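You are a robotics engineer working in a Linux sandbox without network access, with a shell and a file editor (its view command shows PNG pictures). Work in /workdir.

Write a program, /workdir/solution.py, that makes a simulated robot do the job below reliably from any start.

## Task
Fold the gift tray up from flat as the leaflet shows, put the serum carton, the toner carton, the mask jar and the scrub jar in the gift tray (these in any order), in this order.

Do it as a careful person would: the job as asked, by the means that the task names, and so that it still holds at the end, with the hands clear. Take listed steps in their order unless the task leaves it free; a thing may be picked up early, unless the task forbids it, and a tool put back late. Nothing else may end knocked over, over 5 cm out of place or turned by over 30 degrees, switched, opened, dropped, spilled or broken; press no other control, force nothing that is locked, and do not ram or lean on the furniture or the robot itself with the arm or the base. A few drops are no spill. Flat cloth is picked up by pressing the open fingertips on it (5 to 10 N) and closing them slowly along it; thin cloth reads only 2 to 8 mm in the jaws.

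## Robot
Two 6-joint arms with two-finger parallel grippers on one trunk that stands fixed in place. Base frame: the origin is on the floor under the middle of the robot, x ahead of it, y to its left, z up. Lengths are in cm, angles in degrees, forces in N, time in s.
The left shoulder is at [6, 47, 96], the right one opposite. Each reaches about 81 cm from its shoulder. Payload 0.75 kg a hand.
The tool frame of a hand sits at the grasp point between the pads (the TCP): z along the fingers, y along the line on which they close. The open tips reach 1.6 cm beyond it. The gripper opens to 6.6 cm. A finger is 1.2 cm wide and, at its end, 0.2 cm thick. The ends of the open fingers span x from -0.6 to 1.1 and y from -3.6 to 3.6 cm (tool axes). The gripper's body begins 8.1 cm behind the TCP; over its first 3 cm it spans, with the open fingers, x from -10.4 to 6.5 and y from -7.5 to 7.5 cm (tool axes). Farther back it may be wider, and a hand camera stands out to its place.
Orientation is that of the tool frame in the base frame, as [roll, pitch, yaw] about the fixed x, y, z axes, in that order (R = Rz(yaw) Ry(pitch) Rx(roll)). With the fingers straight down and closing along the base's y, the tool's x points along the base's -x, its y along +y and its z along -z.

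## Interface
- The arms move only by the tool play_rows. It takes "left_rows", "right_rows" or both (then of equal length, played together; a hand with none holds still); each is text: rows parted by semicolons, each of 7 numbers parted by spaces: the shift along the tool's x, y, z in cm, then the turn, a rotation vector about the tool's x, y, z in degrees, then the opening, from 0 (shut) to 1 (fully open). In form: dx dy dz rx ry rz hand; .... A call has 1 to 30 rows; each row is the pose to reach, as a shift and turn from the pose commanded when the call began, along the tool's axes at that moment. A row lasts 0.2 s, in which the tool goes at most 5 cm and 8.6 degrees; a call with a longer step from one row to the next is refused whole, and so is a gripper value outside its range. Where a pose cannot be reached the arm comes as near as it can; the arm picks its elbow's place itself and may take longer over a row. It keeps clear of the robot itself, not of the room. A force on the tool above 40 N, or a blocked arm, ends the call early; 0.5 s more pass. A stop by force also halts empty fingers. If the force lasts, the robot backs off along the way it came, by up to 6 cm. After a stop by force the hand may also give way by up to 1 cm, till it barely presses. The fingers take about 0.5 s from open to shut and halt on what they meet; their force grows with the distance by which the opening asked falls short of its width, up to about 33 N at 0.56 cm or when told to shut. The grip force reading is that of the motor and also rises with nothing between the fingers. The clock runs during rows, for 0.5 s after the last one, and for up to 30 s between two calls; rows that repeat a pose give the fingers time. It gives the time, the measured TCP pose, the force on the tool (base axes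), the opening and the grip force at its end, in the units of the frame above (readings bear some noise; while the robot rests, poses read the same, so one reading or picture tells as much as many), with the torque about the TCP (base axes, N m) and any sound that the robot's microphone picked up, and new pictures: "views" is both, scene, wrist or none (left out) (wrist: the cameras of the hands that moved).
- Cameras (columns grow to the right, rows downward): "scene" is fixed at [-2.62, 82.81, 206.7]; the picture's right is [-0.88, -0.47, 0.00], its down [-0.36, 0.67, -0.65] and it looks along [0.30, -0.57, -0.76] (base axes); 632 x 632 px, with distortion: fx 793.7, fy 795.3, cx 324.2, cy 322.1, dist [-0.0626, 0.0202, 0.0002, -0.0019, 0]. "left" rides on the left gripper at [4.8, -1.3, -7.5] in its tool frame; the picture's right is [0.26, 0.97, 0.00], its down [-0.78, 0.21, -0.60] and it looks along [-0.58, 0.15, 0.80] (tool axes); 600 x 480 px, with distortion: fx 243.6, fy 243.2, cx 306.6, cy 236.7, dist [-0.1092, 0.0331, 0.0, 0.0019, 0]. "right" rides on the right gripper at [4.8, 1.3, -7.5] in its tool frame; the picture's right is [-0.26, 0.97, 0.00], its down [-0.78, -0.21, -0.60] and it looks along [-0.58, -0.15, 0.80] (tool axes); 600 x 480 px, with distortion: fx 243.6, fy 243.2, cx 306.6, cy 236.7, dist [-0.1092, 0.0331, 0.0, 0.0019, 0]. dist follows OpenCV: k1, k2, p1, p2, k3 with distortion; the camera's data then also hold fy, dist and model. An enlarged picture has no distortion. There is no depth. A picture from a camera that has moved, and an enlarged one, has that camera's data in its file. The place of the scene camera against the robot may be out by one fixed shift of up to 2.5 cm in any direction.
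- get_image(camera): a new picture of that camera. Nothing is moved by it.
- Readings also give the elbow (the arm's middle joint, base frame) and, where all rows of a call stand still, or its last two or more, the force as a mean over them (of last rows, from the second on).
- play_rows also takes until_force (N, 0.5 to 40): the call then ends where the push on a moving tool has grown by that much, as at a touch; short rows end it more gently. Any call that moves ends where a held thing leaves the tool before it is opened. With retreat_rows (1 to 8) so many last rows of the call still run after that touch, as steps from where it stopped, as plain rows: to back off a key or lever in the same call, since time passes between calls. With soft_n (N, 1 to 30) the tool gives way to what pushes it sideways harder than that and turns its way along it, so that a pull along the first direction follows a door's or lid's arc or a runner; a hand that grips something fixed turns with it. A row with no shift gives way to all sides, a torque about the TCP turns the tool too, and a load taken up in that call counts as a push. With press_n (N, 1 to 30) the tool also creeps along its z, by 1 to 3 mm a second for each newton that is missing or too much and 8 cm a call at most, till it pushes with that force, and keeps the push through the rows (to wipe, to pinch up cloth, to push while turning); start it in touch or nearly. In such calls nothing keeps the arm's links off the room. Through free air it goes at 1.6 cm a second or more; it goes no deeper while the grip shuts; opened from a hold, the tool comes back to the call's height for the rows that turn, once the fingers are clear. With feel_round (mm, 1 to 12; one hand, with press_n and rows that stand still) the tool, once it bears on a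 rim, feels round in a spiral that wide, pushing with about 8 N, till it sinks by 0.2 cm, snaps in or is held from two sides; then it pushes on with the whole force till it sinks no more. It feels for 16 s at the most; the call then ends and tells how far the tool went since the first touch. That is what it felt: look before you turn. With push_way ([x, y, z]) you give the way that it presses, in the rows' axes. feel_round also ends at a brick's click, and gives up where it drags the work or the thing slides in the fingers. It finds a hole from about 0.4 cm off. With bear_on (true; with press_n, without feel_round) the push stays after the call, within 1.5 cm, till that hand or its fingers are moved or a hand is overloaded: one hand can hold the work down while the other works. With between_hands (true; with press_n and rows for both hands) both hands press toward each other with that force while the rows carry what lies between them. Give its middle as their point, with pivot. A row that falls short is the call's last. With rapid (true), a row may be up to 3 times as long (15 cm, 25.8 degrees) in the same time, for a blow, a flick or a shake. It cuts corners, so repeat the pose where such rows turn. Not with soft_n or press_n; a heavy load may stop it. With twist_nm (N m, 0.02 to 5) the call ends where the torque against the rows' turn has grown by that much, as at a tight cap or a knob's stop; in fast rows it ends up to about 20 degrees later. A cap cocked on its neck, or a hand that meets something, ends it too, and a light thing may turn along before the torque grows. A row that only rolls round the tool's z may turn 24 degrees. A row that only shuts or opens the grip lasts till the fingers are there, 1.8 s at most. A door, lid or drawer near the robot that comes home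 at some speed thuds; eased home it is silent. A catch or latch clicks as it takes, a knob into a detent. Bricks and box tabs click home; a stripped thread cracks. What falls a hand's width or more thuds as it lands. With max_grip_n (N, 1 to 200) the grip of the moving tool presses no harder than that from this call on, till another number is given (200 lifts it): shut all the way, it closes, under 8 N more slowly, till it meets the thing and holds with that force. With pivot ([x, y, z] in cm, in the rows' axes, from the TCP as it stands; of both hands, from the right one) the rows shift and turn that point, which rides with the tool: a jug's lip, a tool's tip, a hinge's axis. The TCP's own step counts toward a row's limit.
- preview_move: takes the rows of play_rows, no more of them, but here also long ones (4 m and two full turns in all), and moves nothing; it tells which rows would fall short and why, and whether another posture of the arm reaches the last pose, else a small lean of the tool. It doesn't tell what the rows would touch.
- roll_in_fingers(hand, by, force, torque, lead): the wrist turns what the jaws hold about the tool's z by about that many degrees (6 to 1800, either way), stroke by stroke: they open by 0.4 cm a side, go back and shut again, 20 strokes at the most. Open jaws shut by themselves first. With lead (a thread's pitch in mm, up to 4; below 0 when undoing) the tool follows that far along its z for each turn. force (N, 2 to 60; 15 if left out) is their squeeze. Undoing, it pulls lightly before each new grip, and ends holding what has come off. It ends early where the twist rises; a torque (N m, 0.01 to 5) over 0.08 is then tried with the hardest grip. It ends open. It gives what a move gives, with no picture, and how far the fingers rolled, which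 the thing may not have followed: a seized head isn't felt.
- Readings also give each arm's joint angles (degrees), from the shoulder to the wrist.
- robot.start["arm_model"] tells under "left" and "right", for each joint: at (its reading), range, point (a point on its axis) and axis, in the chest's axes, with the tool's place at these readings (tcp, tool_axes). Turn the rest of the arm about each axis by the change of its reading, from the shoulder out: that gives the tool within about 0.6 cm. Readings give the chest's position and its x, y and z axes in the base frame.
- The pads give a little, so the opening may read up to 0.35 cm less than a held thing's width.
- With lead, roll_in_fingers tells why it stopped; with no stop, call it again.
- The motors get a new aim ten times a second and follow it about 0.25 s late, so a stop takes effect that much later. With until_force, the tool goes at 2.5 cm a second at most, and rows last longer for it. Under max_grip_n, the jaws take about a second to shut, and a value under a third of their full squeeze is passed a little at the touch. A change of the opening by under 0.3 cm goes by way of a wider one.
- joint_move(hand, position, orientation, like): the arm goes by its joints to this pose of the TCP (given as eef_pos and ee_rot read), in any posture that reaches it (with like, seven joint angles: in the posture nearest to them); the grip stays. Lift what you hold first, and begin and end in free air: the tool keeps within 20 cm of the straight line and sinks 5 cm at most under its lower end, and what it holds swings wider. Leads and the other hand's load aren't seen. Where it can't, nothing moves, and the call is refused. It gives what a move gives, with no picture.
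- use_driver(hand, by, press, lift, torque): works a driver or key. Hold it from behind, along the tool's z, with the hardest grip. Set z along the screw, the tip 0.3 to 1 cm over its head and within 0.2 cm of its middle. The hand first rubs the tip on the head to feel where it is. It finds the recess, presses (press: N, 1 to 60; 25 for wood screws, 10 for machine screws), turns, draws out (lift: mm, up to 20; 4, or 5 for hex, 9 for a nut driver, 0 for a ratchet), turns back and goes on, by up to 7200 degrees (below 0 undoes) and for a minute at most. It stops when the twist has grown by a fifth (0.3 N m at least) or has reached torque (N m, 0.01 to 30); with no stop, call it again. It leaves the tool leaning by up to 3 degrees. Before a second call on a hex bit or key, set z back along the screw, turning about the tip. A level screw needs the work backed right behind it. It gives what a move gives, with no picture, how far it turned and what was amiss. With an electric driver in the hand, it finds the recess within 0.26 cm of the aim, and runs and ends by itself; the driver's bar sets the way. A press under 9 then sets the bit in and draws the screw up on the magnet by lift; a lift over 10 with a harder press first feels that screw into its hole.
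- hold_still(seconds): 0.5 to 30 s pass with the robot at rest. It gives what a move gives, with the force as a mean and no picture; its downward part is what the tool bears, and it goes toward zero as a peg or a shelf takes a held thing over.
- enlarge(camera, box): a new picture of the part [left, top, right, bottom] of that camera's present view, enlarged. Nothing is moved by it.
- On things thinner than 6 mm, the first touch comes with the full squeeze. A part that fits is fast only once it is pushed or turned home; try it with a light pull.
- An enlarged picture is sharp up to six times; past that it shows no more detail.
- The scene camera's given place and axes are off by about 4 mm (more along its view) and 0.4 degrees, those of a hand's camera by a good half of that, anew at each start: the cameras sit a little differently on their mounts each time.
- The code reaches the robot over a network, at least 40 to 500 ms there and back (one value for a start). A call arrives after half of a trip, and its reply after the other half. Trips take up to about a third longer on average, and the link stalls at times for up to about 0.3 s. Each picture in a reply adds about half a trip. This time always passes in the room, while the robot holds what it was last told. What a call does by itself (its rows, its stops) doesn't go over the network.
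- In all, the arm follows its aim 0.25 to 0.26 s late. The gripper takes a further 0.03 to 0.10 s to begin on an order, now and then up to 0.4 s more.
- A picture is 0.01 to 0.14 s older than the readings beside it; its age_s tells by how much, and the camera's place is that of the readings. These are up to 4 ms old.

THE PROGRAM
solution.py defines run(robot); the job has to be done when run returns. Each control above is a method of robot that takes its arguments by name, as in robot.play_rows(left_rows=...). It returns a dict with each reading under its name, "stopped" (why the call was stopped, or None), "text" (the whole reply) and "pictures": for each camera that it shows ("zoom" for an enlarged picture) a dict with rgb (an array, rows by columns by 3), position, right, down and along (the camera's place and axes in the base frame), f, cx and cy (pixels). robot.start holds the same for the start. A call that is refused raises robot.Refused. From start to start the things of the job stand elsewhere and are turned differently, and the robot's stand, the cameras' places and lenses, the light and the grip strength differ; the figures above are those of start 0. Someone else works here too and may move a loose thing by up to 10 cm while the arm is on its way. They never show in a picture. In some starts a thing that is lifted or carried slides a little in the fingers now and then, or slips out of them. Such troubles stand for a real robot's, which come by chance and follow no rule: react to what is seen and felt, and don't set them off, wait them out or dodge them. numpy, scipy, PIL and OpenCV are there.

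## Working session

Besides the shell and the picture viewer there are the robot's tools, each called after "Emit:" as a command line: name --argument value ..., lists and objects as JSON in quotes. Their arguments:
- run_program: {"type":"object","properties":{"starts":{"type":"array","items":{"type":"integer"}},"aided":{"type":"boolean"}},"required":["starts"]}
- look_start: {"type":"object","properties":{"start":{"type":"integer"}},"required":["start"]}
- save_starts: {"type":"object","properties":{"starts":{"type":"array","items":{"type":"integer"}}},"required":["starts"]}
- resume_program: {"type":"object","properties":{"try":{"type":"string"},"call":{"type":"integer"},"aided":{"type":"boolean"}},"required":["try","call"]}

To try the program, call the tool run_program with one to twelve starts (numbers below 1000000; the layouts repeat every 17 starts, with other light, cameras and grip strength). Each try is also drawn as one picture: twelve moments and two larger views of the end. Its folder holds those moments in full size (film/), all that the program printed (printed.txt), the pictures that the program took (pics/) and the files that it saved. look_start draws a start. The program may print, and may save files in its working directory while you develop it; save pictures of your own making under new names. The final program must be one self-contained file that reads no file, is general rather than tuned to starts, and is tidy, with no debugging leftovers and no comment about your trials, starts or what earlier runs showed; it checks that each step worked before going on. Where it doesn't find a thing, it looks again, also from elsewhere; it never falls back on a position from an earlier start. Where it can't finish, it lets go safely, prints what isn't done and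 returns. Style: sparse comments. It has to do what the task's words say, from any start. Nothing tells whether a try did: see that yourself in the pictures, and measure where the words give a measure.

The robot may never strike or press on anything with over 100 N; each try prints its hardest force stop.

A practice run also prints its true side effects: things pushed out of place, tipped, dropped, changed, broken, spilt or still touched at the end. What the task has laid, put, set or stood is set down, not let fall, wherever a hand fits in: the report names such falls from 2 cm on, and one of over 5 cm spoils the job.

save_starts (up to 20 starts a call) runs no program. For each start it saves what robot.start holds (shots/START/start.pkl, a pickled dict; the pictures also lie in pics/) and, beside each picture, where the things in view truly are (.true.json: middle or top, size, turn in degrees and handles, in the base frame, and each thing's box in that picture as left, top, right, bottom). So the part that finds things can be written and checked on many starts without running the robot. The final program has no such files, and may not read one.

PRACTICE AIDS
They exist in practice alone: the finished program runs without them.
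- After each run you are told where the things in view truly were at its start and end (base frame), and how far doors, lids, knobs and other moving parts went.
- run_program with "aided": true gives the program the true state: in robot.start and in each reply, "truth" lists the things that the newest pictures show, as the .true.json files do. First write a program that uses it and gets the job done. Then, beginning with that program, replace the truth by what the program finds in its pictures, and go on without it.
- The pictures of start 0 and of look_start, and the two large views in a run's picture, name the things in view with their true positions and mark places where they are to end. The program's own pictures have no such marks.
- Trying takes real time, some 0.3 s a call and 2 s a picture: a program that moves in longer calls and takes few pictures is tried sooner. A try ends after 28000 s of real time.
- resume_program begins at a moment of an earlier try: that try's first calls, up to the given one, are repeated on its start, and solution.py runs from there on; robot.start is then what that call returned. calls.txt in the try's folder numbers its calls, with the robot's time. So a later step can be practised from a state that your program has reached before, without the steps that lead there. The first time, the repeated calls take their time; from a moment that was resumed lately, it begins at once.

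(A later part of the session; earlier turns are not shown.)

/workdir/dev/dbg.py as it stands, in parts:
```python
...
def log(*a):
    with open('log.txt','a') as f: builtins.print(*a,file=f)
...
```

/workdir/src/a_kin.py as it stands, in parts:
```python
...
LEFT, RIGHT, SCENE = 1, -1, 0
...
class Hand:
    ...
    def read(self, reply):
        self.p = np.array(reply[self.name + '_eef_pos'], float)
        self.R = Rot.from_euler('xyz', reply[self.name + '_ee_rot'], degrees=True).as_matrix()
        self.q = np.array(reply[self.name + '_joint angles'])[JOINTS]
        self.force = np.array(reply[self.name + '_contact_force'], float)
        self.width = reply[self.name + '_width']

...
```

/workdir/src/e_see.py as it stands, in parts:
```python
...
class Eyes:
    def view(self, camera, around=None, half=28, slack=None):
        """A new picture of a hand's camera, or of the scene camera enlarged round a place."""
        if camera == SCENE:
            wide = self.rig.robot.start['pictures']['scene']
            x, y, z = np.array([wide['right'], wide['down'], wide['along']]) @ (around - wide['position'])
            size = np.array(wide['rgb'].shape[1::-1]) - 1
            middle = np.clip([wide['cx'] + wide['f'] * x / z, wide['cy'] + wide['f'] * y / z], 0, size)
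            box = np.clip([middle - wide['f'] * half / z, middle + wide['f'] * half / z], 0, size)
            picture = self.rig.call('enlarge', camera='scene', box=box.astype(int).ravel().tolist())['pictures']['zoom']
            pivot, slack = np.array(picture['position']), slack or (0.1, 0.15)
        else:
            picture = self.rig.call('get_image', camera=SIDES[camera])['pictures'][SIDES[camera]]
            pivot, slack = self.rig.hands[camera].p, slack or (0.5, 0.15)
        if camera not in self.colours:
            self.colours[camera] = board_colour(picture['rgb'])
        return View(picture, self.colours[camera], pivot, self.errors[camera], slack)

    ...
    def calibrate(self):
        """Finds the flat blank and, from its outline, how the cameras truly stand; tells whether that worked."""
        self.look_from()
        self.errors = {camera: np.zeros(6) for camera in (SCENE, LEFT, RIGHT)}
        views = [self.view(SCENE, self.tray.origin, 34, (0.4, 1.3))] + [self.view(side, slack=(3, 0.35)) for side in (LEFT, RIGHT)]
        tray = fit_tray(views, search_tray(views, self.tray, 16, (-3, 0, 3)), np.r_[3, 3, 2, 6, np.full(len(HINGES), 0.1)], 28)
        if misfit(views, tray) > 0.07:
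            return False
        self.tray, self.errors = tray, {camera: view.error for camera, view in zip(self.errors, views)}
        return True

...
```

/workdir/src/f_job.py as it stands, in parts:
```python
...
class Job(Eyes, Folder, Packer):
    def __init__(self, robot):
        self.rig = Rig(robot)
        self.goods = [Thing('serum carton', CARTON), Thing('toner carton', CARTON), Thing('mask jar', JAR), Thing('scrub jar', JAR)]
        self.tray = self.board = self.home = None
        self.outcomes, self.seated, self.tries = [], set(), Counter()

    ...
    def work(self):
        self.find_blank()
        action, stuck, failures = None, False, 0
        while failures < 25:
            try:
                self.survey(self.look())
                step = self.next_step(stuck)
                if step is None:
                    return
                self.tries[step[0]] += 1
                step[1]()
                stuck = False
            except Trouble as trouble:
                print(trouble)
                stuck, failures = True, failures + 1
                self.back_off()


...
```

```bash
cd /workdir; python3 - <<'E'
s=open('src/e_see.py').read()
s=s.replace('''        self.errors = {camera: np.zeros(6) for camera in (SCENE, LEFT, RIGHT)}
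        views = [self.view(SCENE, self.tray.origin, 34, (0.4, 1.3))] + [self.view(side, slack=(3, 0.35)) for side in (LEFT, RIGHT)]
''','''        views = [self.view(SCENE, self.tray.origin, 34, (0.4, 1.3))] + [self.view(side, slack=(3, 0.35)) for side in (LEFT, RIGHT)]
        for view in views:
            view.prior = np.zeros(6)
''')
s=s.replace("{camera: view.error for camera, view in zip(self.errors, views)}","{camera: view.error for camera, view in zip((SCENE, LEFT, RIGHT), views)}")
s=s.replace("pivot, self.errors[camera], slack)","pivot, self.errors.get(camera, np.zeros(6)), slack)")
open('src/e_see.py','w').write(s)
s=open('src/f_job.py').read()
s=s.replace("        self.outcomes, self.seated,","        self.colours, self.errors = {}, {}\n        self.outcomes, self.seated,")
s=s.replace("        action, stuck, failures = None, False, 0","        stuck, failures = False, 0")
open('src/f_job.py','w').write(s)
E
./mk3 dev/dbg.py
```

```text
(no output)
```

Emit:
run_program --starts '[112,104]' --aided true

```text
start 112: the program ran to its end; ended at 701 s after 378 calls; force stops 0; side effects: none; picture: runs/065_start112/film.png
truly, at the start (base frame, cm): gift tray middle [39.9, 2.4, 74.9], turned -91.0 degrees; serum carton middle [32.2, 40.6, 76.3], turned -22.0 degrees; gift tray inside top [40.3, 2.4, 75.1], turned -91.0 degrees; toner carton middle [57.2, -19.3, 76.5], turned 108.0 degrees; mask jar middle [49.6, 43.4, 76.0], turned 176.0 degrees; scrub jar middle [57.8, -2.9, 76.8], turned -123.0 degrees; gift tray right front ear middle [30.0, -12.9, 74.9], turned to 0.0 degrees (shut 90.0, open 0.0); gift tray right outer wall middle [39.6, -12.8, 74.9], turned to 0.0 degrees (shut 90.0, open 0.0); gift tray right wall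 top middle [39.6, -15.7, 74.9], turned to -0.0 degrees (shut 90.0, open 0.0); gift tray right inner wall middle [39.5, -18.5, 74.9], turned to -0.0 degrees (shut 90.0, open 0.0); gift tray left inner wall middle [40.4, 23.2, 74.9], turned to -0.0 degrees (shut 90.0, open 0.0); gift tray left wall top middle [40.3, 20.4, 74.9], turned to -0.0 degrees (shut 90.0, open 0.0); gift tray front wall middle [30.2, 2.6, 74.9], turned to -0.0 degrees (shut 90.0, open 0.0); gift tray left front ear middle [30.7, 18.0, 74.9], turned to 0.0 degrees (shut 90.0, open 0.0); gift tray left outer wall middle [40.3, 17.5, 74.9], turned to 0.0 degrees (shut 90.0, open 0.0); gift tray right back ear middle [49.2, -13.3, 74.9], turned to 0.0 degrees (shut 90.0, open 0.0)
truly, at the end (base frame, cm): gift tray middle [39.5, 3.0, 74.9], turned -88.0 degrees; serum carton middle [39.6, 10.7, 76.8], turned 1.0 degrees; gift tray inside top [39.9, 3.0, 75.1], turned -88.0 degrees; toner carton middle [40.0, -4.7, 76.8], turned 177.0 degrees; mask jar middle [42.6, 3.8, 77.1], turned 179.0 degrees; scrub jar middle [36.9, 2.7, 77.1], turned -100.0 degrees; gift tray right wall top middle [40.0, -9.3, 80.0], turned to 92.4 degrees (shut 90.0, open 0.0); gift tray left wall top middle [39.1, 15.2, 80.0], turned to 94.0 degrees (shut 90.0, open 0.0); gift tray right outer wall middle [40.0, -9.6, 77.5], turned to 89.5 degrees (shut 90.0, open 0.0); gift tray right inner wall middle [40.0, -8.9, 77.5], turned to 86.8 degrees (shut 90.0, open 0.0); gift tray left outer wall middle [39.1, 15.6, 77.5], turned to 89.5 degrees (shut 90.0, open 0.0); gift tray left inner wall middle [39.1, 14.8, 77.5], turned to 85.2 degrees (shut 90.0, open 0.0); gift tray back wall middle [46.6, 3.2, 77.5], turned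 to 91.5 degrees (shut 90.0, open 0.0); gift tray front wall middle [32.5, 2.7, 77.5], turned to 91.5 degrees (shut 90.0, open 0.0); blue work board middle [42.0, 2.4, 74.4], turned -91.0 degrees; leaflet middle [73.9, -18.0, 87.3], turned -90.0 degrees
truly, parts that move: gift tray right front ear turns from 90 (shut) to 0 (open) degrees: 0 at the start, -74.9 to 165.7 on the way, 89.6 at the end; gift tray right outer wall turns from 90 (shut) to 0 (open) degrees: 0 at the start, 0 to 90.5 on the way, 89.5 at the end; gift tray right wall top turns from 90 (shut) to 0 (open) degrees: -0 at the start, -0 to 99 on the way, 92.4 at the end; gift tray right inner wall turns from 90 (shut) to 0 (open) degrees: -0 at the start, -0 to 109.5 on the way, 86.8 at the end; gift tray left inner wall turns from 90 (shut) to 0 (open) degrees: -0 at the start, -0 to 109.9 on the way, 85.2 at the end; gift tray left wall top turns from 90 (shut) to 0 (open) degrees: -0 at the start, -0 to 96 on the way, 94 at the end; gift tray front wall turns from 90 (shut) to 0 (open) degrees: -0 at the start, -0 to 159.7 on the way, 91.5 at the end; gift tray left front ear turns from 90 (shut) to 0 (open) degrees: 0 at the start, -74.9 to 166.4 on the way, 89.6 at the end
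the right hand cannot reach [57.4 -2.4 77.7]
retried: {'clear the scrub jar away': 2, 'close the right end': 3}
The tray is folded and packed.

start 104: the program ran to its end; ended at 734 s after 374 calls; force stops 0; side effects: none; picture: runs/065_start104/film.png
truly, at the start (base frame, cm): gift tray middle [50.0, 5.8, 74.9], turned -90.0 degrees; serum carton middle [64.5, 36.3, 76.5], turned -25.0 degrees; gift tray inside top [50.4, 5.8, 75.1], turned -90.0 degrees; toner carton middle [62.3, -28.4, 76.5], turned 155.0 degrees; mask jar middle [52.9, 42.6, 76.6], turned 169.0 degrees; scrub jar middle [38.5, -29.7, 76.8], turned 110.0 degrees; gift tray left front ear middle [40.4, 21.2, 74.9], turned to 0.0 degrees (shut 90.0, open 0.0); gift tray left outer wall middle [50.0, 20.9, 74.9], turned to 0.0 degrees (shut 90.0, open 0.0); gift tray right front ear middle [40.4, -9.6, 74.9], turned to 0.0 degrees (shut 90.0, open 0.0); gift tray left wall top middle [50.0, 23.8, 74.9], turned to -0.0 degrees (shut 90.0, open 0.0); gift tray front wall middle [40.3, 5.8, 74.9], turned to -0.0 degrees (shut 90.0, open 0.0); gift tray left inner wall middle [50.0, 26.7, 74.9], turned to -0.0 degrees (shut 90.0, open 0.0); gift tray right wall top middle [50.0, -12.2, 74.9], turned to -0.0 degrees (shut 90.0, open 0.0); gift tray right inner wall middle [50.0, -15.1, 74.9], turned to -0.0 degrees (shut 90.0, open 0.0); gift tray right outer wall middle [50.0, -9.4, 74.9], turned to 0.0 degrees (shut 90.0, open 0.0); blue work board middle [52.0, 5.8, 74.4], turned -90.0 degrees
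truly, at the end (base frame, cm): gift tray middle [37.9, 6.6, 74.9], turned -93.0 degrees; serum carton middle [38.4, 13.6, 76.8], turned -6.0 degrees; gift tray inside top [38.3, 6.6, 75.1], turned -93.0 degrees; toner carton middle [37.8, -0.4, 76.8], turned 178.0 degrees; mask jar middle [40.9, 6.1, 77.1], turned 169.0 degrees; scrub jar middle [35.1, 6.9, 77.1], turned 107.0 degrees; gift tray right wall top middle [37.3, -5.7, 80.1], turned to 80.3 degrees (shut 90.0, open 0.0); gift tray left wall top middle [38.5, 18.8, 80.0], turned to 92.8 degrees (shut 90.0, open 0.0); gift tray right outer wall middle [37.2, -6.0, 77.5], turned to 89.5 degrees (shut 90.0, open 0.0); gift tray right inner wall middle [37.3, -5.3, 77.7], turned to 98.8 degrees (shut 90.0, open 0.0); gift tray left outer wall middle [38.6, 19.2, 77.5], turned to 89.5 degrees (shut 90.0, open 0.0); gift tray left inner wall middle [38.5, 18.5, 77.5], turned to 86.4 degrees (shut 90.0, open 0.0); gift tray left back ear middle [42.4, 18.6, 77.3], turned to 89.6 degrees (shut 90.0, open 0.0); gift tray back wall middle [45.0, 6.2, 77.5], turned to 91.4 degrees (shut 90.0, open 0.0); gift tray front wall middle [30.8, 7.0, 77.5], turned to 91.4 degrees (shut 90.0, open 0.0); blue work board middle [52.1, 5.8, 74.4], turned -90.0 degrees
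truly, parts that move: gift tray left front ear turns from 90 (shut) to 0 (open) degrees: 0 at the start, -68.5 to 169.7 on the way, 89.6 at the end; gift tray left outer wall turns from 90 (shut) to 0 (open) degrees: 0 at the start, 0 to 90.5 on the way, 89.5 at the end; gift tray right front ear turns from 90 (shut) to 0 (open) degrees: 0 at the start, -68.5 to 167.4 on the way, 89.6 at the end; gift tray left wall top turns from 90 (shut) to 0 (open) degrees: -0 at the start, -0 to 99.6 on the way, 92.8 at the end; gift tray front wall turns from 90 (shut) to 0 (open) degrees: -0 at the start, -2 to 157.8 on the way, 91.4 at the end; gift tray left inner wall turns from 90 (shut) to 0 (open) degrees: -0 at the start, -0 to 111.1 on the way, 86.4 at the end; gift tray right wall top turns from 90 (shut) to 0 (open) degrees: -0 at the start, -0 to 99 on the way, 80.3 at the end; gift tray right inner wall turns from 90 (shut) to 0 (open) degrees: -0 at the start, -0 to 111.9 on the way, 98.8 at the end
retried: {'close the right end': 3, 'close the left end': 3}
The tray is folded and packed.
```

```bash
cd /workdir; cat > lg <<'E'
#!/bin/bash
# lg RUN PATTERN
grep -E "${2:-.}" $(ls /workdir/runs/$1/log.txt | head -1) | sed -e 's/ q5=[0-9]*//' -e 's/\. \+/ /g' -e 's/\[ \+/[/g' -e 's/  */ /g' -e 's/ [lr][bf]e=-[34][0-9]//g' -e 's/ [lr][bf]e=\(8[4-9]\|9[0-5]\)//g' -e 's/ [bf]w=\(8[89]\|9[0-8]\)//g' | cut -c1-${W:-190}
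E
chmod +x lg; ./lg 065_start104 'CAL|LOOK|STEP|SPOT|>>|!!'
```

```text
CAL True [49.6 6.3 75.4 0.7] [0.2 0.1 0.3 -0.6 1.3 0.2] [2.2 -2.3 -4.1 0.1 -0.1 -0.2] [-1.2 0.4 2.2 -0 0.1 0.1] T50.0,5.8,0
CAL True [49.8 6.3 75.4 0.6] [0.2 0.1 0.2 -0.5 1.5 0.1] [3 -2.2 -4 0.1 -0.1 -0.3] [-1.2 0.5 1.6 -0 0.1 0.2] T50.0,5.8,0
LOOK v1 t=17 [49.8 6.3 75.4 0.6] w=0.006 | T50.0,5.8,0
SPOT v2 board n=7 [52 5.9 75 ] 1 s=0.43 
SPOT v serum carton n=7 [64.4 36.4 77.1] 156 s=0.72 ([64.5, 36.3, 76.5], -25.0)
SPOT v toner carton n=7 [62.3 -27.6 77.1] 152 s=0.79 ([62.3, -28.4, 76.5], 155.0)
SPOT v mask jar n=7 [52.8 43 76.9] 0 s=0.99 ([52.9, 42.6, 76.6], 169.0)
SPOT v scrub jar n=7 [38.9 -29.4 77.2] 0 s=1.00 ([38.5, -29.7, 76.8], 110.0)
STEP draw the blank near 1
CAL True [39.5 6.3 75.5 0.8] [0.2 0.1 0.2 -0.5 1.7 0.1] [2.8 -2.3 -4.3 0.1 -0.1 -0.3] [-1.1 0.3 2 -0 0 0.2] T39.8,5.7,0
LOOK v3 t=44 [39.5 6.3 75.5 0.8] w=0.006 | T39.8,5.7,0
STEP raise the front wall 1
LOOK v4 t=91 [39.6 6.1 75.5 2.9] w=0.006 fw=43 bw=20 | bw=21 fw=42 T39.9,5.5,2
STEP raise the front wall 2
LOOK v5 t=117 [39.7 6 75.5 2.9] w=0.010 bw=21 | bw=21 T39.9,5.4,2
STEP raise the back wall 1
LOOK v6 t=152 [39.7 6.1 75.5 3.2] w=0.008 | T39.9,5.5,3
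STEP fold in the right front ear 1
LOOK v7 t=184 [38.8 6.5 75.5 6.9] w=0.008 fw=86 | fw=84 T39.1,5.9,6
STEP fold in the right back ear 1
LOOK v8 t=208 [39 6.5 75.5 6.5] w=0.008 fw=87 bw=87 | bw=85 fw=84 T39.2,5.9,6
STEP fold in the left front ear 1
LOOK v9 t=234 [38.9 6.4 75.5 6.2] w=0.008 fw=79 bw=87 rfe=98 | bw=85 fw=76 T39.2,5.8,6
STEP fold in the left back ear 1
LOOK v10 t=260 [39.1 6.3 75.5 9.6] w=0.008 fw=79 bw=85 | bw=84 fw=76 T39.4,5.7,9
STEP close the right end 1
LOOK v11 t=288 [38.9 6.3 75.5 8.7] w=0.008 rfe=98 | T39.2,5.7,8
LOOK v12 t=309 [37.9 6.4 75.5 11.8] w=0.009 row=21 | row=21 T38.2,5.8,11
STEP slide the tray back 1
LOOK v13 t=328 [38.7 6.6 75.5 -2.6] w=0.008 row=19 | row=18 T39.0,6.0,-3
STEP close the right end 2
LOOK v14 t=370 [38.6 6.6 75.5 -2.7] w=0.016 row=47 rwt=49 riw=7 | row=50 rwt=52 T38.8,6.1,-4
LOOK v15 t=392 [38.6 6.7 75.5 -3.2] w=0.011 row=91 rwt=88 riw=92 | riw=109 row=90 rwt=70 T38.9,6.2,-4
STEP seat the right tabs 1
LOOK v16 t=401 [38.6 6.7 75.5 -3.4] w=0.011 row=91 rwt=88 riw=92 | riw=109 row=90 rwt=70 T38.9,6.1,-4
STEP close the left end 1
LOOK v17 t=422 [38.1 7 75.5 -4.5] w=0.011 row=91 rwt=88 riw=92 low=21 | low=21 riw=108 row=90 rwt=70 T38.3,6.5,-5
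STEP close the left end 2
LOOK v18 t=465 [38 7 75.5 -4.2] w=0.022 row=90 rwt=88 riw=92 low=50 lwt=48 liw=5 | low=47 lwt=51 riw=107 row=90 rwt=70 T38.1,6.5,-4
LOOK v19 t=488 [37.9 7 75.5 -3.5] w=0.014 row=91 rwt=88 riw=92 low=51 lwt=45 liw=72 | liw=37 low=52 lwt=57 riw=107 row=90 rwt=70 T38.1,6.5,-4
STEP close the left end 3
 >> stopped in row 17 (left hand): the held thing left the tool; the commanded pose is now the measured one
 >> heard: click, click
LOOK v20 t=544 [37.7 7 75.5 -2.1] w=0.014 row=92 rwt=88 riw=92 low=89 lwt=88 liw=92 | liw=98 low=90 lwt=81 riw=106 row=90 rwt=70 T37.9,6.5,-3
STEP seat the left tabs 1
LOOK v21 t=554 [37.7 7.1 75.5 -1.9] w=0.014 row=91 rwt=88 riw=92 low=89 lwt=88 liw=92 | liw=86 low=90 lwt=93 riw=106 row=90 rwt=70 T37.9,6.6,-2
STEP put the scrub jar in the tray 1
SPOT v22 scrub jar n=1 [38.6 -29.7 77.1] 0 s=1.00 ([38.6, -29.7, 76.8], 110.0)
LOOK v23 t=585 [37.7 6.9 75.5 -1.8] w=0.014 row=53 rwt=45 riw=72 low=87 lwt=88 liw=92 | liw=86 low=90 lwt=93 riw=64 row=52 rwt=54 T37.9,6.6,-2
SPOT v scrub jar n=3 [35 7.4 77.2] 0 s=0.96 ([35.2, 6.8, 77.1], 107.0)
STEP close the right end 3
 >> stopped in row 17 (right hand): the held thing left the tool; the commanded pose is now the measured one
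 >> heard: click, click
LOOK v24 t=640 [37.6 7.1 75.5 -2.4] w=0.015 row=91 rwt=88 riw=92 low=90 lwt=88 liw=92 | liw=86 low=90 lwt=93 riw=99 row=90 rwt=80 T37.9,6.6,-3
STEP put the mask jar in the tray 1
SPOT v25 mask jar n=1 [52.8 43.3 76.9] 0 s=0.93 ([53.0, 42.8, 76.6], 171.0)
LOOK v26 t=672 [37.6 7.1 75.5 -2.4] w=0.015 row=92 rwt=88 riw=92 low=90 lwt=88 liw=92 | liw=86 low=90 lwt=93 riw=99 row=90 rwt=80 T37.9,6.6,-3
SPOT v mask jar n=3 [40.6 6.3 77.8] 0 s=0.88 ([40.9, 6.0, 77.1], 169.0)
STEP put the toner carton in the tray 1
SPOT v27 toner carton n=1 [62.4 -28.3 77 ] 156 s=0.85 ([62.4, -28.4, 76.5], 155.0)
LOOK v28 t=704 [37.6 7.1 75.5 -2.4] w=0.018 row=92 rwt=88 riw=92 low=90 lwt=88 liw=92 | liw=86 low=90 lwt=93 riw=99 row=90 rwt=80 T37.9,6.6,-3
SPOT v toner carton n=3 [37.5 0.2 77.5] -3 s=0.75 ([37.8, -0.4, 76.8], 178.0)
STEP put the serum carton in the tray 1
SPOT v29 serum carton n=1 [64.6 36.7 77.2] 157 s=0.81 ([64.7, 36.3, 76.5], -25.0)
LOOK v30 t=733 [37.6 7.1 75.5 -2.4] w=0.021 row=92 rwt=88 riw=92 low=90 lwt=88 liw=92 | liw=86 low=90 lwt=93 riw=99 row=90 rwt=80 T37.9,6.6,-3
SPOT v serum carton n=3 [37.9 13.9 77.5] -4 s=0.72 ([38.4, 13.6, 76.8], -6.0)
!! The tray is folded and packed.
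```

```bash
cd /workdir; ./lg 065_start104 'roll_over|seat_tabs|STEP (clo|sea)|>>|LOOK.*[lr]ow' | head -60
```

```text
STEP close the right end 1
LOOK v12 t=309 [37.9 6.4 75.5 11.8] w=0.009 row=21 | row=21 T38.2,5.8,11
LOOK v13 t=328 [38.7 6.6 75.5 -2.6] w=0.008 row=19 | row=18 T39.0,6.0,-3
STEP close the right end 2
LOOK v14 t=370 [38.6 6.6 75.5 -2.7] w=0.016 row=47 rwt=49 riw=7 | row=50 rwt=52 T38.8,6.1,-4
[197] roll_over r [-0 -20.9 4.9][-0 -18.1 6 ] w3.02 e[-0 -0.2 0.2] o-0.6 F[1 2 3.] row=50 rwt=52 T38.8,6.1,-4
[198] roll_over r [-0.1 -18.7 4.4][-0.1 -12.7 6.9] w6.55 e[-0.1 0 0 ] o-0.6 F[-5 -6 1.] row=79 rwt=55 T38.8,6.1,-4
[199] roll_over r [0 -14.9 3.3][0.1 -8.8 5.8] w6.55 e[0.1 -0 0.1] o-0.6 F[-4 -6 2.] riw=5 row=90 rwt=82 T38.8,6.1,-4
[200] roll_over r [-0.2 -12.9 1.2][-0.2 -10.4 1.1] w2.50 e[-0.2 -0.2 0.7] o-0.6 F[-11 -19 20.] riw=62 row=90 rwt=96 T38.8,6.1,-4
[201] roll_over r [-0.1 -12.8 1.2][-0.1 -11.2 1.2] w1.63 e[-0.1 -0.2 0.7] o-0.6 F[-1 -6 5.] riw=97 row=90 rwt=73 T38.9,6.1,-4
[202] roll_over r [-0.2 -15.3 8.7][-0.2 -8.7 8.7] w6.61 e[-0.2 -0.1 -0.3] o-0.6 F[0 -1 -4.] riw=109 row=90 rwt=70 T38.9,6.2,-4
LOOK v15 t=392 [38.6 6.7 75.5 -3.2] w=0.011 row=91 rwt=88 riw=92 | riw=109 row=90 rwt=70 T38.9,6.2,-4
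STEP seat the right tabs 1
[208] seat_tabs r [-0.2 -11.6 6.6] w0.01 e[-0.2 -0.1 0.1] o-0.6 F[1 1 1.] riw=109 row=90 rwt=70 T38.9,6.2,-4
[209] seat_tabs r [-0.2 -11.7 5.2] w0.01 e[-0.2 -0.2 0.1] o-0.6 F[-4 -7 21.] riw=109 row=90 rwt=70 T38.9,6.2,-4
[210] seat_tabs r [-0.2 -11.5 8.8] w0.01 e[-0.2 -0 -0.2] o-0.6 F[-0 0 -3.] riw=109 row=90 rwt=70 T38.9,6.1,-4
LOOK v16 t=401 [38.6 6.7 75.5 -3.4] w=0.011 row=91 rwt=88 riw=92 | riw=109 row=90 rwt=70 T38.9,6.1,-4
STEP close the left end 1
LOOK v17 t=422 [38.1 7 75.5 -4.5] w=0.011 row=91 rwt=88 riw=92 low=21 | low=21 riw=108 row=90 rwt=70 T38.3,6.5,-5
STEP close the left end 2
LOOK v18 t=465 [38 7 75.5 -4.2] w=0.022 row=90 rwt=88 riw=92 low=50 lwt=48 liw=5 | low=47 lwt=51 riw=107 row=90 rwt=70 T38.1,6.5,-4
[243] roll_over l [-0.1 17.9 5.9][-0.1 20.6 4.8] w2.97 e[-0.1 -0.1 0.1] o-0.4 F[0 -1 3.] low=47 lwt=51 riw=107 row=90 rwt=70 T38.1,6.5,-4
[244] roll_over l [-0 12.5 7.1][-0.1 18.6 4.6] w6.60 e[-0.1 -0.2 0.1] o-0.4 F[-4 4 1.] liw=2 low=73 lwt=54 riw=107 row=90 rwt=70 T38.1,6.5,-4
[245] roll_over l [0.1 8.9 5.8][0 15 3.3] w6.60 e[0.1 0.1 0 ] o-0.4 F[-4 4 3.] liw=5 low=90 lwt=83 riw=107 row=90 rwt=70 T38.1,6.5,-4
[246] roll_over l [0.2 10 1.6][0.1 12.5 1.7] w2.44 e[0.1 -0.1 1.2] o-0.4 F[-8 9 25.] liw=57 low=90 lwt=100 riw=107 row=90 rwt=70 T38.1,6.5,-4
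[247] roll_over l [0.2 10.1 1.6][0.1 12.5 1.7] w2.34 e[0.1 -0.5 1.1] o-0.4 F[1 -1 9.] liw=63 low=90 lwt=95 riw=107 row=90 rwt=70 T38.1,6.5,-4
[248] roll_over l [-0.4 8.4 8.9][-0.4 14.9 8.9] w6.57 e[-0.4 -0.2 -0.1] o-0.4 F[-1 0 -4.] liw=37 low=52 lwt=57 riw=107 row=90 rwt=70 T38.1,6.5,-4
LOOK v19 t=488 [37.9 7 75.5 -3.5] w=0.014 row=91 rwt=88 riw=92 low=51 lwt=45 liw=72 | liw=37 low=52 lwt=57 riw=107 row=90 rwt=70 T38.1,6.5,-4
STEP close the left end 3
[264] roll_over l [-0.2 12.9 6.7][-0.1 18.1 2.6] w6.60 e[-0.1 0.1 0.1] o-0.4 F[-5 2 2.] liw=38 low=51 lwt=62 riw=106 row=90 rwt=70 T37.8,6.5,-2
[265] roll_over l [0 7.1 8.5][-0.1 12.2 4.4] w6.60 e[-0.1 -0.4 0.2] o-0.4 F[-6 7 3.] liw=37 low=90 lwt=57 riw=106 row=90 rwt=70 T37.8,6.5,-2
 >> stopped in row 17 (left hand): the held thing left the tool; the commanded pose is now the measured one
[267] roll_over l [-0 10.2 1.2][-0.1 12.5 1.3] w2.34 e[-0 -0 0.8] o-0.4 F[-5 8 15.] liw=73 low=90 lwt=88 riw=106 row=90 rwt=70 T38.0,6.4,-3
[268] roll_over l [0.1 11.6 1.2][0 12.5 1.3] w0.91 e[0.1 0.2 0.7] o-0.4 F[-1 2 3.] liw=111 low=90 lwt=69 riw=106 row=90 rwt=70 T38.0,6.4,-3
[269] roll_over l [0.1 11.6 1.3][0.1 12.6 1.2] w0.98 e[0.1 -0.1 -0.1] o-0.4 F[6 -7 -12.] liw=110 low=90 lwt=70 riw=106 row=90 rwt=70 T37.9,6.5,-3
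[270] roll_over l [0.1 11.6 1.8][0.1 12.6 1.8] w1.01 e[0.1 -0.1 0.4] o-0.4 F[4 -4 -6.] liw=103 low=90 lwt=77 riw=106 row=90 rwt=70 T37.9,6.5,-3
 >> heard: click, click
[271] roll_over l [0.2 11.6 1.1][0.2 12.7 1.1] w1.08 e[0.2 -0.1 0.7] o-0.4 F[-2 -1 22.] liw=100 low=90 lwt=80 riw=106 row=90 rwt=70 T37.9,6.5,-3
[272] roll_over l [0.3 8.8 9.2][0.2 15.4 9.2] w6.58 e[0.3 0.2 0.2] o-0.4 F[-0 1 -4.] liw=98 low=90 lwt=81 riw=106 row=90 rwt=70 T37.9,6.5,-3
LOOK v20 t=544 [37.7 7 75.5 -2.1] w=0.014 row=92 rwt=88 riw=92 low=89 lwt=88 liw=92 | liw=98 low=90 lwt=81 riw=106 row=90 rwt=70 T37.9,6.5,-3
STEP seat the left tabs 1
[281] seat_tabs l [0 11.6 6.7] w0.00 e[0 0.1 0.2] o-0.4 F[2 -0 2.] liw=98 low=90 lwt=81 riw=106 row=90 rwt=70 T37.9,6.5,-3
[282] seat_tabs l [-0.1 11.6 5 ] w0.00 e[-0.1 0.1 -0.2] o-0.4 F[1 1 15.] liw=87 low=90 lwt=92 riw=106 row=90 rwt=70 T37.9,6.5,-3
[283] seat_tabs l [-0.1 11.6 8.8] w0.00 e[-0.1 0.1 -0.2] o-0.4 F[-0 1 -3.] liw=86 low=90 lwt=93 riw=106 row=90 rwt=70 T37.9,6.6,-2
LOOK v21 t=554 [37.7 7.1 75.5 -1.9] w=0.014 row=91 rwt=88 riw=92 low=89 lwt=88 liw=92 | liw=86 low=90 lwt=93 riw=106 row=90 rwt=70 T37.9,6.6,-2
LOOK v23 t=585 [37.7 6.9 75.5 -1.8] w=0.014 row=53 rwt=45 riw=72 low=87 lwt=88 liw=92 | liw=86 low=90 lwt=93 riw=64 row=52 rwt=54 T37.9,6.6,-2
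STEP close the right end 3
[313] roll_over r [-0.1 -18.2 2.6][-0 -13 6.6] w6.62 e[-0 -0.2 0.1] o-0.6 F[-4 -3 2.] liw=86 low=90 lwt=93 riw=64 row=52 rwt=54 T37.8,6.5,-3
[314] roll_over r [0 -13.1 4.1][0.2 -7.9 8.2] w6.62 e[0.1 -0.5 -0 ] o-0.6 F[-9 -16 7.] liw=86 low=90 lwt=93 riw=64 row=90 rwt=54 T37.8,6.5,-3
 >> stopped in row 17 (right hand): the held thing left the tool; the commanded pose is now the measured one
[316] roll_over r [0 -12.8 0.5][0.1 -10.6 0.4] w2.29 e[0.1 -0.3 0 ] o-0.6 F[-4 -9 5.] liw=86 low=90 lwt=93 riw=87 row=90 rwt=78 T37.9,6.6,-3
[317] roll_over r [0.1 -12.8 0.5][0.1 -11.9 0.4] w0.87 e[0.1 -0.5 -0.1] o-0.6 F[3 2 0.] liw=86 low=90 lwt=93 riw=112 row=90 rwt=68 T37.9,6.6,-3
[318] roll_over r [0 -12.8 1.5][0 -11.7 1.5] w1.10 e[0 -0.1 0.1] o-0.6 F[4 7 -4.] liw=86 low=90 lwt=93 riw=109 row=90 rwt=69 T37.9,6.6,-3
[319] roll_over r [0 -12.8 1.5][0 -11.9 1.5] w0.88 e[0 -0.1 0.1] o-0.6 F[4 5 1.] liw=86 low=90 lwt=93 riw=105 row=90 rwt=76 T37.9,6.6,-3
 >> heard: click, click
[320] roll_over r [0.1 -12.7 1.4][0.1 -11.8 1.4] w0.89 e[0.1 -0.1 0.9] o-0.6 F[-1 -2 29.] liw=86 low=90 lwt=93 riw=100 row=90 rwt=80 T37.9,6.6,-3
[321] roll_over r [0 -15.2 9.1][0 -8.6 9.1] w6.60 e[0 0 0.1] o-0.6 F[0 0 -2.] liw=86 low=90 lwt=93 riw=99 row=90 rwt=80 T37.9,6.6,-3
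LOOK v24 t=640 [37.6 7.1 75.5 -2.4] w=0.015 row=91 rwt=88 riw=92 low=90 lwt=88 liw=92 | liw=86 low=90 lwt=93 riw=99 row=90 rwt=80 T37.9,6.6,-3
LOOK v26 t=672 [37.6 7.1 75.5 -2.4] w=0.015 row=92 rwt=88 riw=92 low=90 lwt=88 liw=92 | liw=86 low=90 lwt=93 riw=99 row=90 rwt=80 T37.9,6.6,-3
LOOK v28 t=704 [37.6 7.1 75.5 -2.4] w=0.018 row=92 rwt=88 riw=92 low=90 lwt=88 liw=92 | liw=86 low=90 lwt=93 riw=99 row=90 rwt=80 T37.9,6.6,-3
```

```bash
cd /workdir && ls && wc -l src/*.py dev/dbg.py && cat mk3 lg && cat src/a_kin.py
```

```text
dev
kk
lg
mk
mk2
mk3
mont
pics
pr
runs
seg
shots
solution.py
src
start0
  277 src/a_kin.py
  132 src/b_model.py
  361 src/c_fold.py
  165 src/d_pack.py
  361 src/e_see.py
  110 src/f_job.py
   68 dev/dbg.py
 1474 total
#!/bin/bash
cd /workdir; cat src/a_kin.py src/b_model.py src/c_fold.py src/d_pack.py src/e_see.py src/f_job.py "$@" > solution.py; python3 -m pyflakes solution.py 2>/dev/null | grep -v redefin; python3 -c "import ast;ast.parse(open('solution.py').read())"
#!/bin/bash
# lg RUN PATTERN
grep -E "${2:-.}" $(ls /workdir/runs/$1/log.txt | head -1) | sed -e 's/ q5=[0-9]*//' -e 's/\. \+/ /g' -e 's/\[ \+/[/g' -e 's/  */ /g' -e 's/ [lr][bf]e=-[34][0-9]//g' -e 's/ [lr][bf]e=\(8[4-9]\|9[0-5]\)//g' -e 's/ [bf]w=\(8[89]\|9[0-8]\)//g' | cut -c1-${W:-190}
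"""Folds the gift tray up from its flat blank and packs the two cartons and the two jars into it."""
import re
from collections import Counter
from functools import partial

import cv2
import numpy as np
from scipy.spatial import cKDTree
from scipy.spatial.transform import Rotation as Rot

LEFT, RIGHT, SCENE = 1, -1, 0
FRONT, BACK = -1, 1
SIDES = {LEFT: 'left', RIGHT: 'right'}
JOINTS = [0, 1, 3, 4, 5, 6]
STIFFNESS = np.array([70, 265, 227, 10, 37, 10.0])  # N m per radian
OPEN = 6.6
DOWN = np.diag([-1.0, 1.0, -1.0])
UP = np.array([0, 0, 1.0])


class Trouble(Exception):
    """A move could not be made as planned; the step may be tried again."""


class GiveUp(Exception):
    """The job cannot be finished."""


def sin(degrees):
    return np.sin(np.radians(degrees))


def cos(degrees):
    return np.cos(np.radians(degrees))


def turn(axis, degrees):
    x, y, z = axis
    K = np.array([[0, -z, y], [z, 0, -x], [-y, x, 0]])
    return np.eye(3) + sin(degrees) * K + (1 - cos(degrees)) * K @ K


def Rx(degrees):
    return turn((1, 0, 0), degrees)


def Ry(degrees):
    return turn((0, 1, 0), degrees)


def Rz(degrees):
    return turn((0, 0, 1), degrees)


def rotvec(R):
    return np.degrees(cv2.Rodrigues(R)[0].ravel())


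def rotation(vector):
    return cv2.Rodrigues(np.radians(np.asarray(vector, float)))[0]


def grid(*ranges):
    return np.stack(np.meshgrid(*ranges), axis=-1).reshape(-1, len(ranges))


# ---------------------------------------------------------------- arms

class Arm:
    def __init__(self, model, chest):
        self.at = np.array(model['at'])[JOINTS]
        self.range = np.array(model['range'])[JOINTS]
        self.axis = np.array(model['axis'])[JOINTS]
        self.axis /= np.linalg.norm(self.axis, axis=1)[:, None]
        self.point = np.array(model['point'])[JOINTS] + chest
        self.tcp = np.array(model['tcp']) + chest
        self.tool = Rot.from_matrix(np.array(model['tool_axes']).T).as_matrix()

    def chain(self, q):
        R, t, axes, points = np.eye(3), np.zeros(3), [], []
        for axis, point, change in zip(self.axis, self.point, q - self.at):
            axis, point = R @ axis, R @ point + t
            axes.append(axis)
            points.append(point)
            Q = rotation(axis * change)
            R, t = Q @ R, Q @ (t - point) + point
        return R @ self.tcp + t, R @ self.tool, np.array(axes), np.array(points)

    def pose(self, q):
        return self.chain(q)[:2]

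    def spans(self, way):
        """Whether the wrist is within reach and the hand clear of the robot's stand."""
        return np.linalg.norm(way.p - 20 * way.R[:, 2] - self.point[1]) < 59.3 and min(way.p[0], way.p[0] - 15 * way.R[0, 2]) > 24

    def solve(self, p, R, q):
        """Joint angles for a pose, near q; None where they are out of range or the wrist is nearly straight."""
        for _ in range(40):
            x, M, axes, points = self.chain(q)
            error = np.r_[p - x, 20 * np.radians(rotvec(R @ M.T))]
            if np.abs(error).max() < 0.003:
                inside = (q > self.range[:, 0] + 2).all() and (q < self.range[:, 1] - 2).all()
                return q if inside and q[4] > 8 else None
            J = np.vstack([np.cross(axes, x - points).T, 20 * axes.T])
            step = np.degrees(np.linalg.solve(J.T @ J + 0.05 * np.eye(6), J.T @ error))
            q = q + step * min(1, 25 / np.abs(step).max())
        return None

    def aim(self, q, way, wrench):
        """The pose to command so that the soft joints, moving this way under this load, come to q."""
        x, _, axes, points = self.chain(q)
        lever = np.einsum('ij,ij->i', np.cross(x - points, -UP), axes) / 50
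        load = 0.35 * lever[1] + 0.65 * np.cross(points[4] - points[1], -UP) @ axes[1] / 50
        sag = np.array([0, 0.1 - 1.28 * load, -0.5, 0.04 - 1.2 * lever[3], -1.2 * lever[4], 0])
        friction = np.array([0.22, 0.75 * load, 0.42, 0.12, 0.1, 0.22])
        torque = (np.cross(axes, x - points) @ wrench[:3] + axes @ wrench[3:]) / 100
        return self.pose(q + sag + friction * way + np.degrees(torque / STIFFNESS))


class Way:
    """A waypoint: the TCP's pose, the opening in cm, and a push to exert at a point beside the TCP."""

    def __init__(self, p, R, gap, push=(0, 0, 0), lever=(0, 0, 0), rows=1):
        self.p, self.R, self.gap, self.rows = np.array(p, float), R, gap, rows
        self.wrench = np.r_[push, np.cross(lever, push)]


def tip_offset(R, finger, gap):
    """From the TCP to the lowest corner of a fingertip; finger is its side on the tool's y."""
    return R @ [0.25, finger * gap / 2, 1.6] - UP * (0.7 * abs(R[2, 0]) + 0.1 * abs(R[2, 1]))


def tip(point, R, gap=0, finger=0, push=(0, 0, 0), rows=1):
    offset = tip_offset(R, finger, gap)
    return Way(point - offset, R, gap, push, offset, rows)


BODY = np.vstack([np.reshape(np.meshgrid(*[np.linspace(a, b, int((b - a) / 1.8) + 2) for a, b in zip(low, high)]), (3, -1)).T
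                  for low, high in (((-3, -7.5, -11), (3, 7.5, -8.1)), ((-10.6, -2.7, -15), (-3, 2.7, -8.1)),
                                    ((3, -2.2, -10), (6.6, 2.2, -6.6)), ((-3.5, -3.5, -22), (3.5, 3.5, -11)))])
FINGER = np.array([(x, y, 1.6 - back) for back in np.arange(0, 9.8, 0.8)
                   for x in (-0.6 - 0.3 * back, 0.25, 1.1 + 0.15 * back) for y in (0, 0.2 + 0.23 * back)])


def hand_points(p, R, gap):
    """Points on the surface of a hand: fingers, rail, cameras and motor."""
    finger = FINGER + [0, gap / 2, 0]
    return p + np.vstack([BODY, finger, finger * [1, -1, 1]]) @ R.T


class Hand:
    def __init__(self, side, start):
        self.name = SIDES[side]
        self.arm = Arm(start['arm_model'][self.name], np.array(start['chest position']))
        self.offset = np.zeros(3)  # how far the readings lie from where the fingers are
        self.read(start)
        self.gap = min(OPEN, self.width)
        self.rest()

    def read(self, reply):
        self.p = np.array(reply[self.name + '_eef_pos'], float)
        self.R = Rot.from_euler('xyz', reply[self.name + '_ee_rot'], degrees=True).as_matrix()
        self.q = np.array(reply[self.name + '_joint angles'])[JOINTS]
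        self.force = np.array(reply[self.name + '_contact_force'], float)
        self.width = reply[self.name + '_width']

    def rest(self, command=None):
        self.goal, self.way, self.wrench = self.q, np.zeros(6), np.zeros(6)
        self.command = command or self.arm.aim(self.q, self.way, self.wrench)

    def tip(self, finger=0):
        return self.p - self.offset + tip_offset(self.R, finger, self.width)

    def laden(self):
        return self.gap == 0 and self.width > 2.8

    def reaches(self, ways):
        q = self.arm.at
        for way in ways:
            q = self.arm.solve(way.p + self.offset, way.R, q)
            if q is None or q[4] < 13:
                return False
        return True

    def plan(self, ways, step):
        """Joint angles, opening and wrench for each row on straight lines through the waypoints."""
        p, R = self.arm.pose(self.goal)
        q, gap, wrench, path = self.goal, self.gap, self.wrench, []
        for way in ways:
            end, spin = way.p + self.offset, rotvec(R.T @ way.R)
            rows = int(np.ceil(max(np.linalg.norm(end - p) / step, np.linalg.norm(spin) / 7, way.rows,
                                   np.linalg.norm((way.wrench - wrench)[:3]) / 5)))
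            for f in np.arange(1, rows + 1) / rows:
                q = self.arm.solve(p + (end - p) * f, R @ rotation(spin * f), q)
                if q is None:
                    raise Trouble(f'the {self.name} hand cannot reach {np.round(way.p, 1)}')
                path.append((q, gap + (way.gap - gap) * f, wrench + (way.wrench - wrench) * f))
            p, R, gap, wrench = end, way.R, way.gap, way.wrench
        return path

    def commands(self, path):
        out = []
        for q, gap, self.wrench in path:
            self.way = np.clip(self.way + (q - self.goal) / 0.08, -1, 1)
            self.goal = q
            out.append((*self.arm.aim(q, self.way, self.wrench), gap))
        return out

    def spaced(self, commands):
        """The commands with more put between those that lie farther apart than a row may go."""
        (p0, R0), out = self.command, []
        for p, R, gap in commands:
            spin = rotvec(R0.T @ R)
            parts = int(max(np.linalg.norm(p - p0) / 4.8, np.linalg.norm(spin) / 8.3)) + 1
            out += [(p0 + (p - p0) * f, R0 @ rotation(spin * f), gap) for f in np.arange(1, parts + 1) / parts]
            p0, R0 = p, R
        return out

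    def rows(self, commands):
        p0, R0 = self.command
        rows = [[*(R0.T @ (p - p0)), *rotvec(R0.T @ R), np.clip(gap / OPEN, 0, 1)] for p, R, gap in commands]
        self.command, self.gap = commands[-1][:2], commands[-1][2]
        return ';'.join(' '.join(f'{x:.3f}' for x in row) for row in rows)


class Rig:
    def __init__(self, robot):
        self.robot = robot
        self.hands = {side: Hand(side, robot.start) for side in SIDES}
        self.adrift = True  # whether the commanded poses are only roughly known

    def call(self, control, **arguments):
        try:
            reply = getattr(self.robot, control)(**arguments)
        except self.robot.Refused as refusal:
            raise Trouble(str(refusal))
        if 'left_eef_pos' in reply:
            for hand in self.hands.values():
                hand.read(reply)
        return reply

    def jump(self, side, way):
        hand = self.hands[side]
        q = hand.arm.solve(way.p, way.R, hand.arm.at)
        if q is None:
            raise Trouble(f'the {hand.name} hand cannot reach {np.round(way.p, 1)}')
        self.call('joint_move', hand=hand.name, position=way.p.tolist(), like=np.insert(q, 2, 0).tolist(),
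                  orientation=Rot.from_matrix(way.R).as_euler('xyz', degrees=True).tolist())
        hand.rest((way.p, way.R))

    def move(self, ways, step=3.5, carrying=False, **options):
        """Moves the hands, given as {side: waypoints}, together; returns the text of the replies."""
        paths = {self.hands[side]: self.hands[side].plan(some, step) for side, some in ways.items()}
        commands, text = {hand: hand.commands(path) for hand, path in paths.items()}, ''
        while any(commands.values()):
            commands = {hand: hand.spaced(some or [(*hand.command, hand.gap)]) for hand, some in commands.items()}
            count = min(30, max(map(len, commands.values())))
            rows = {hand.name + '_rows': hand.rows((some + some[-1:] * count)[:count]) for hand, some in commands.items()}
            reply = self.call('play_rows', **rows, **options)
            text, stopped = text + reply['text'], reply['stopped']
            self.adrift |= bool(stopped) or 'out of reach' in reply['text']
            if stopped:
                row = re.search(r'row (\d+)', stopped)
                if carrying or not row or 'left the tool' not in stopped:
                    for hand in self.hands.values():
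                        hand.rest()
                    raise Trouble(stopped)
                # Card that springs out of the jaws ends the call and takes the push off both hands.
                count = int(row[1])
                for hand in self.hands.values():
                    some = commands.get(hand, [(*hand.command, hand.gap)])
                    commands[hand] = some + some[-1:] * max(0, count + 1 - len(some))
                    hand.command = hand.arm.aim(hand.q, np.zeros(6), np.zeros(6))
            commands = {hand: some[count:] for hand, some in commands.items()}
        return text
```

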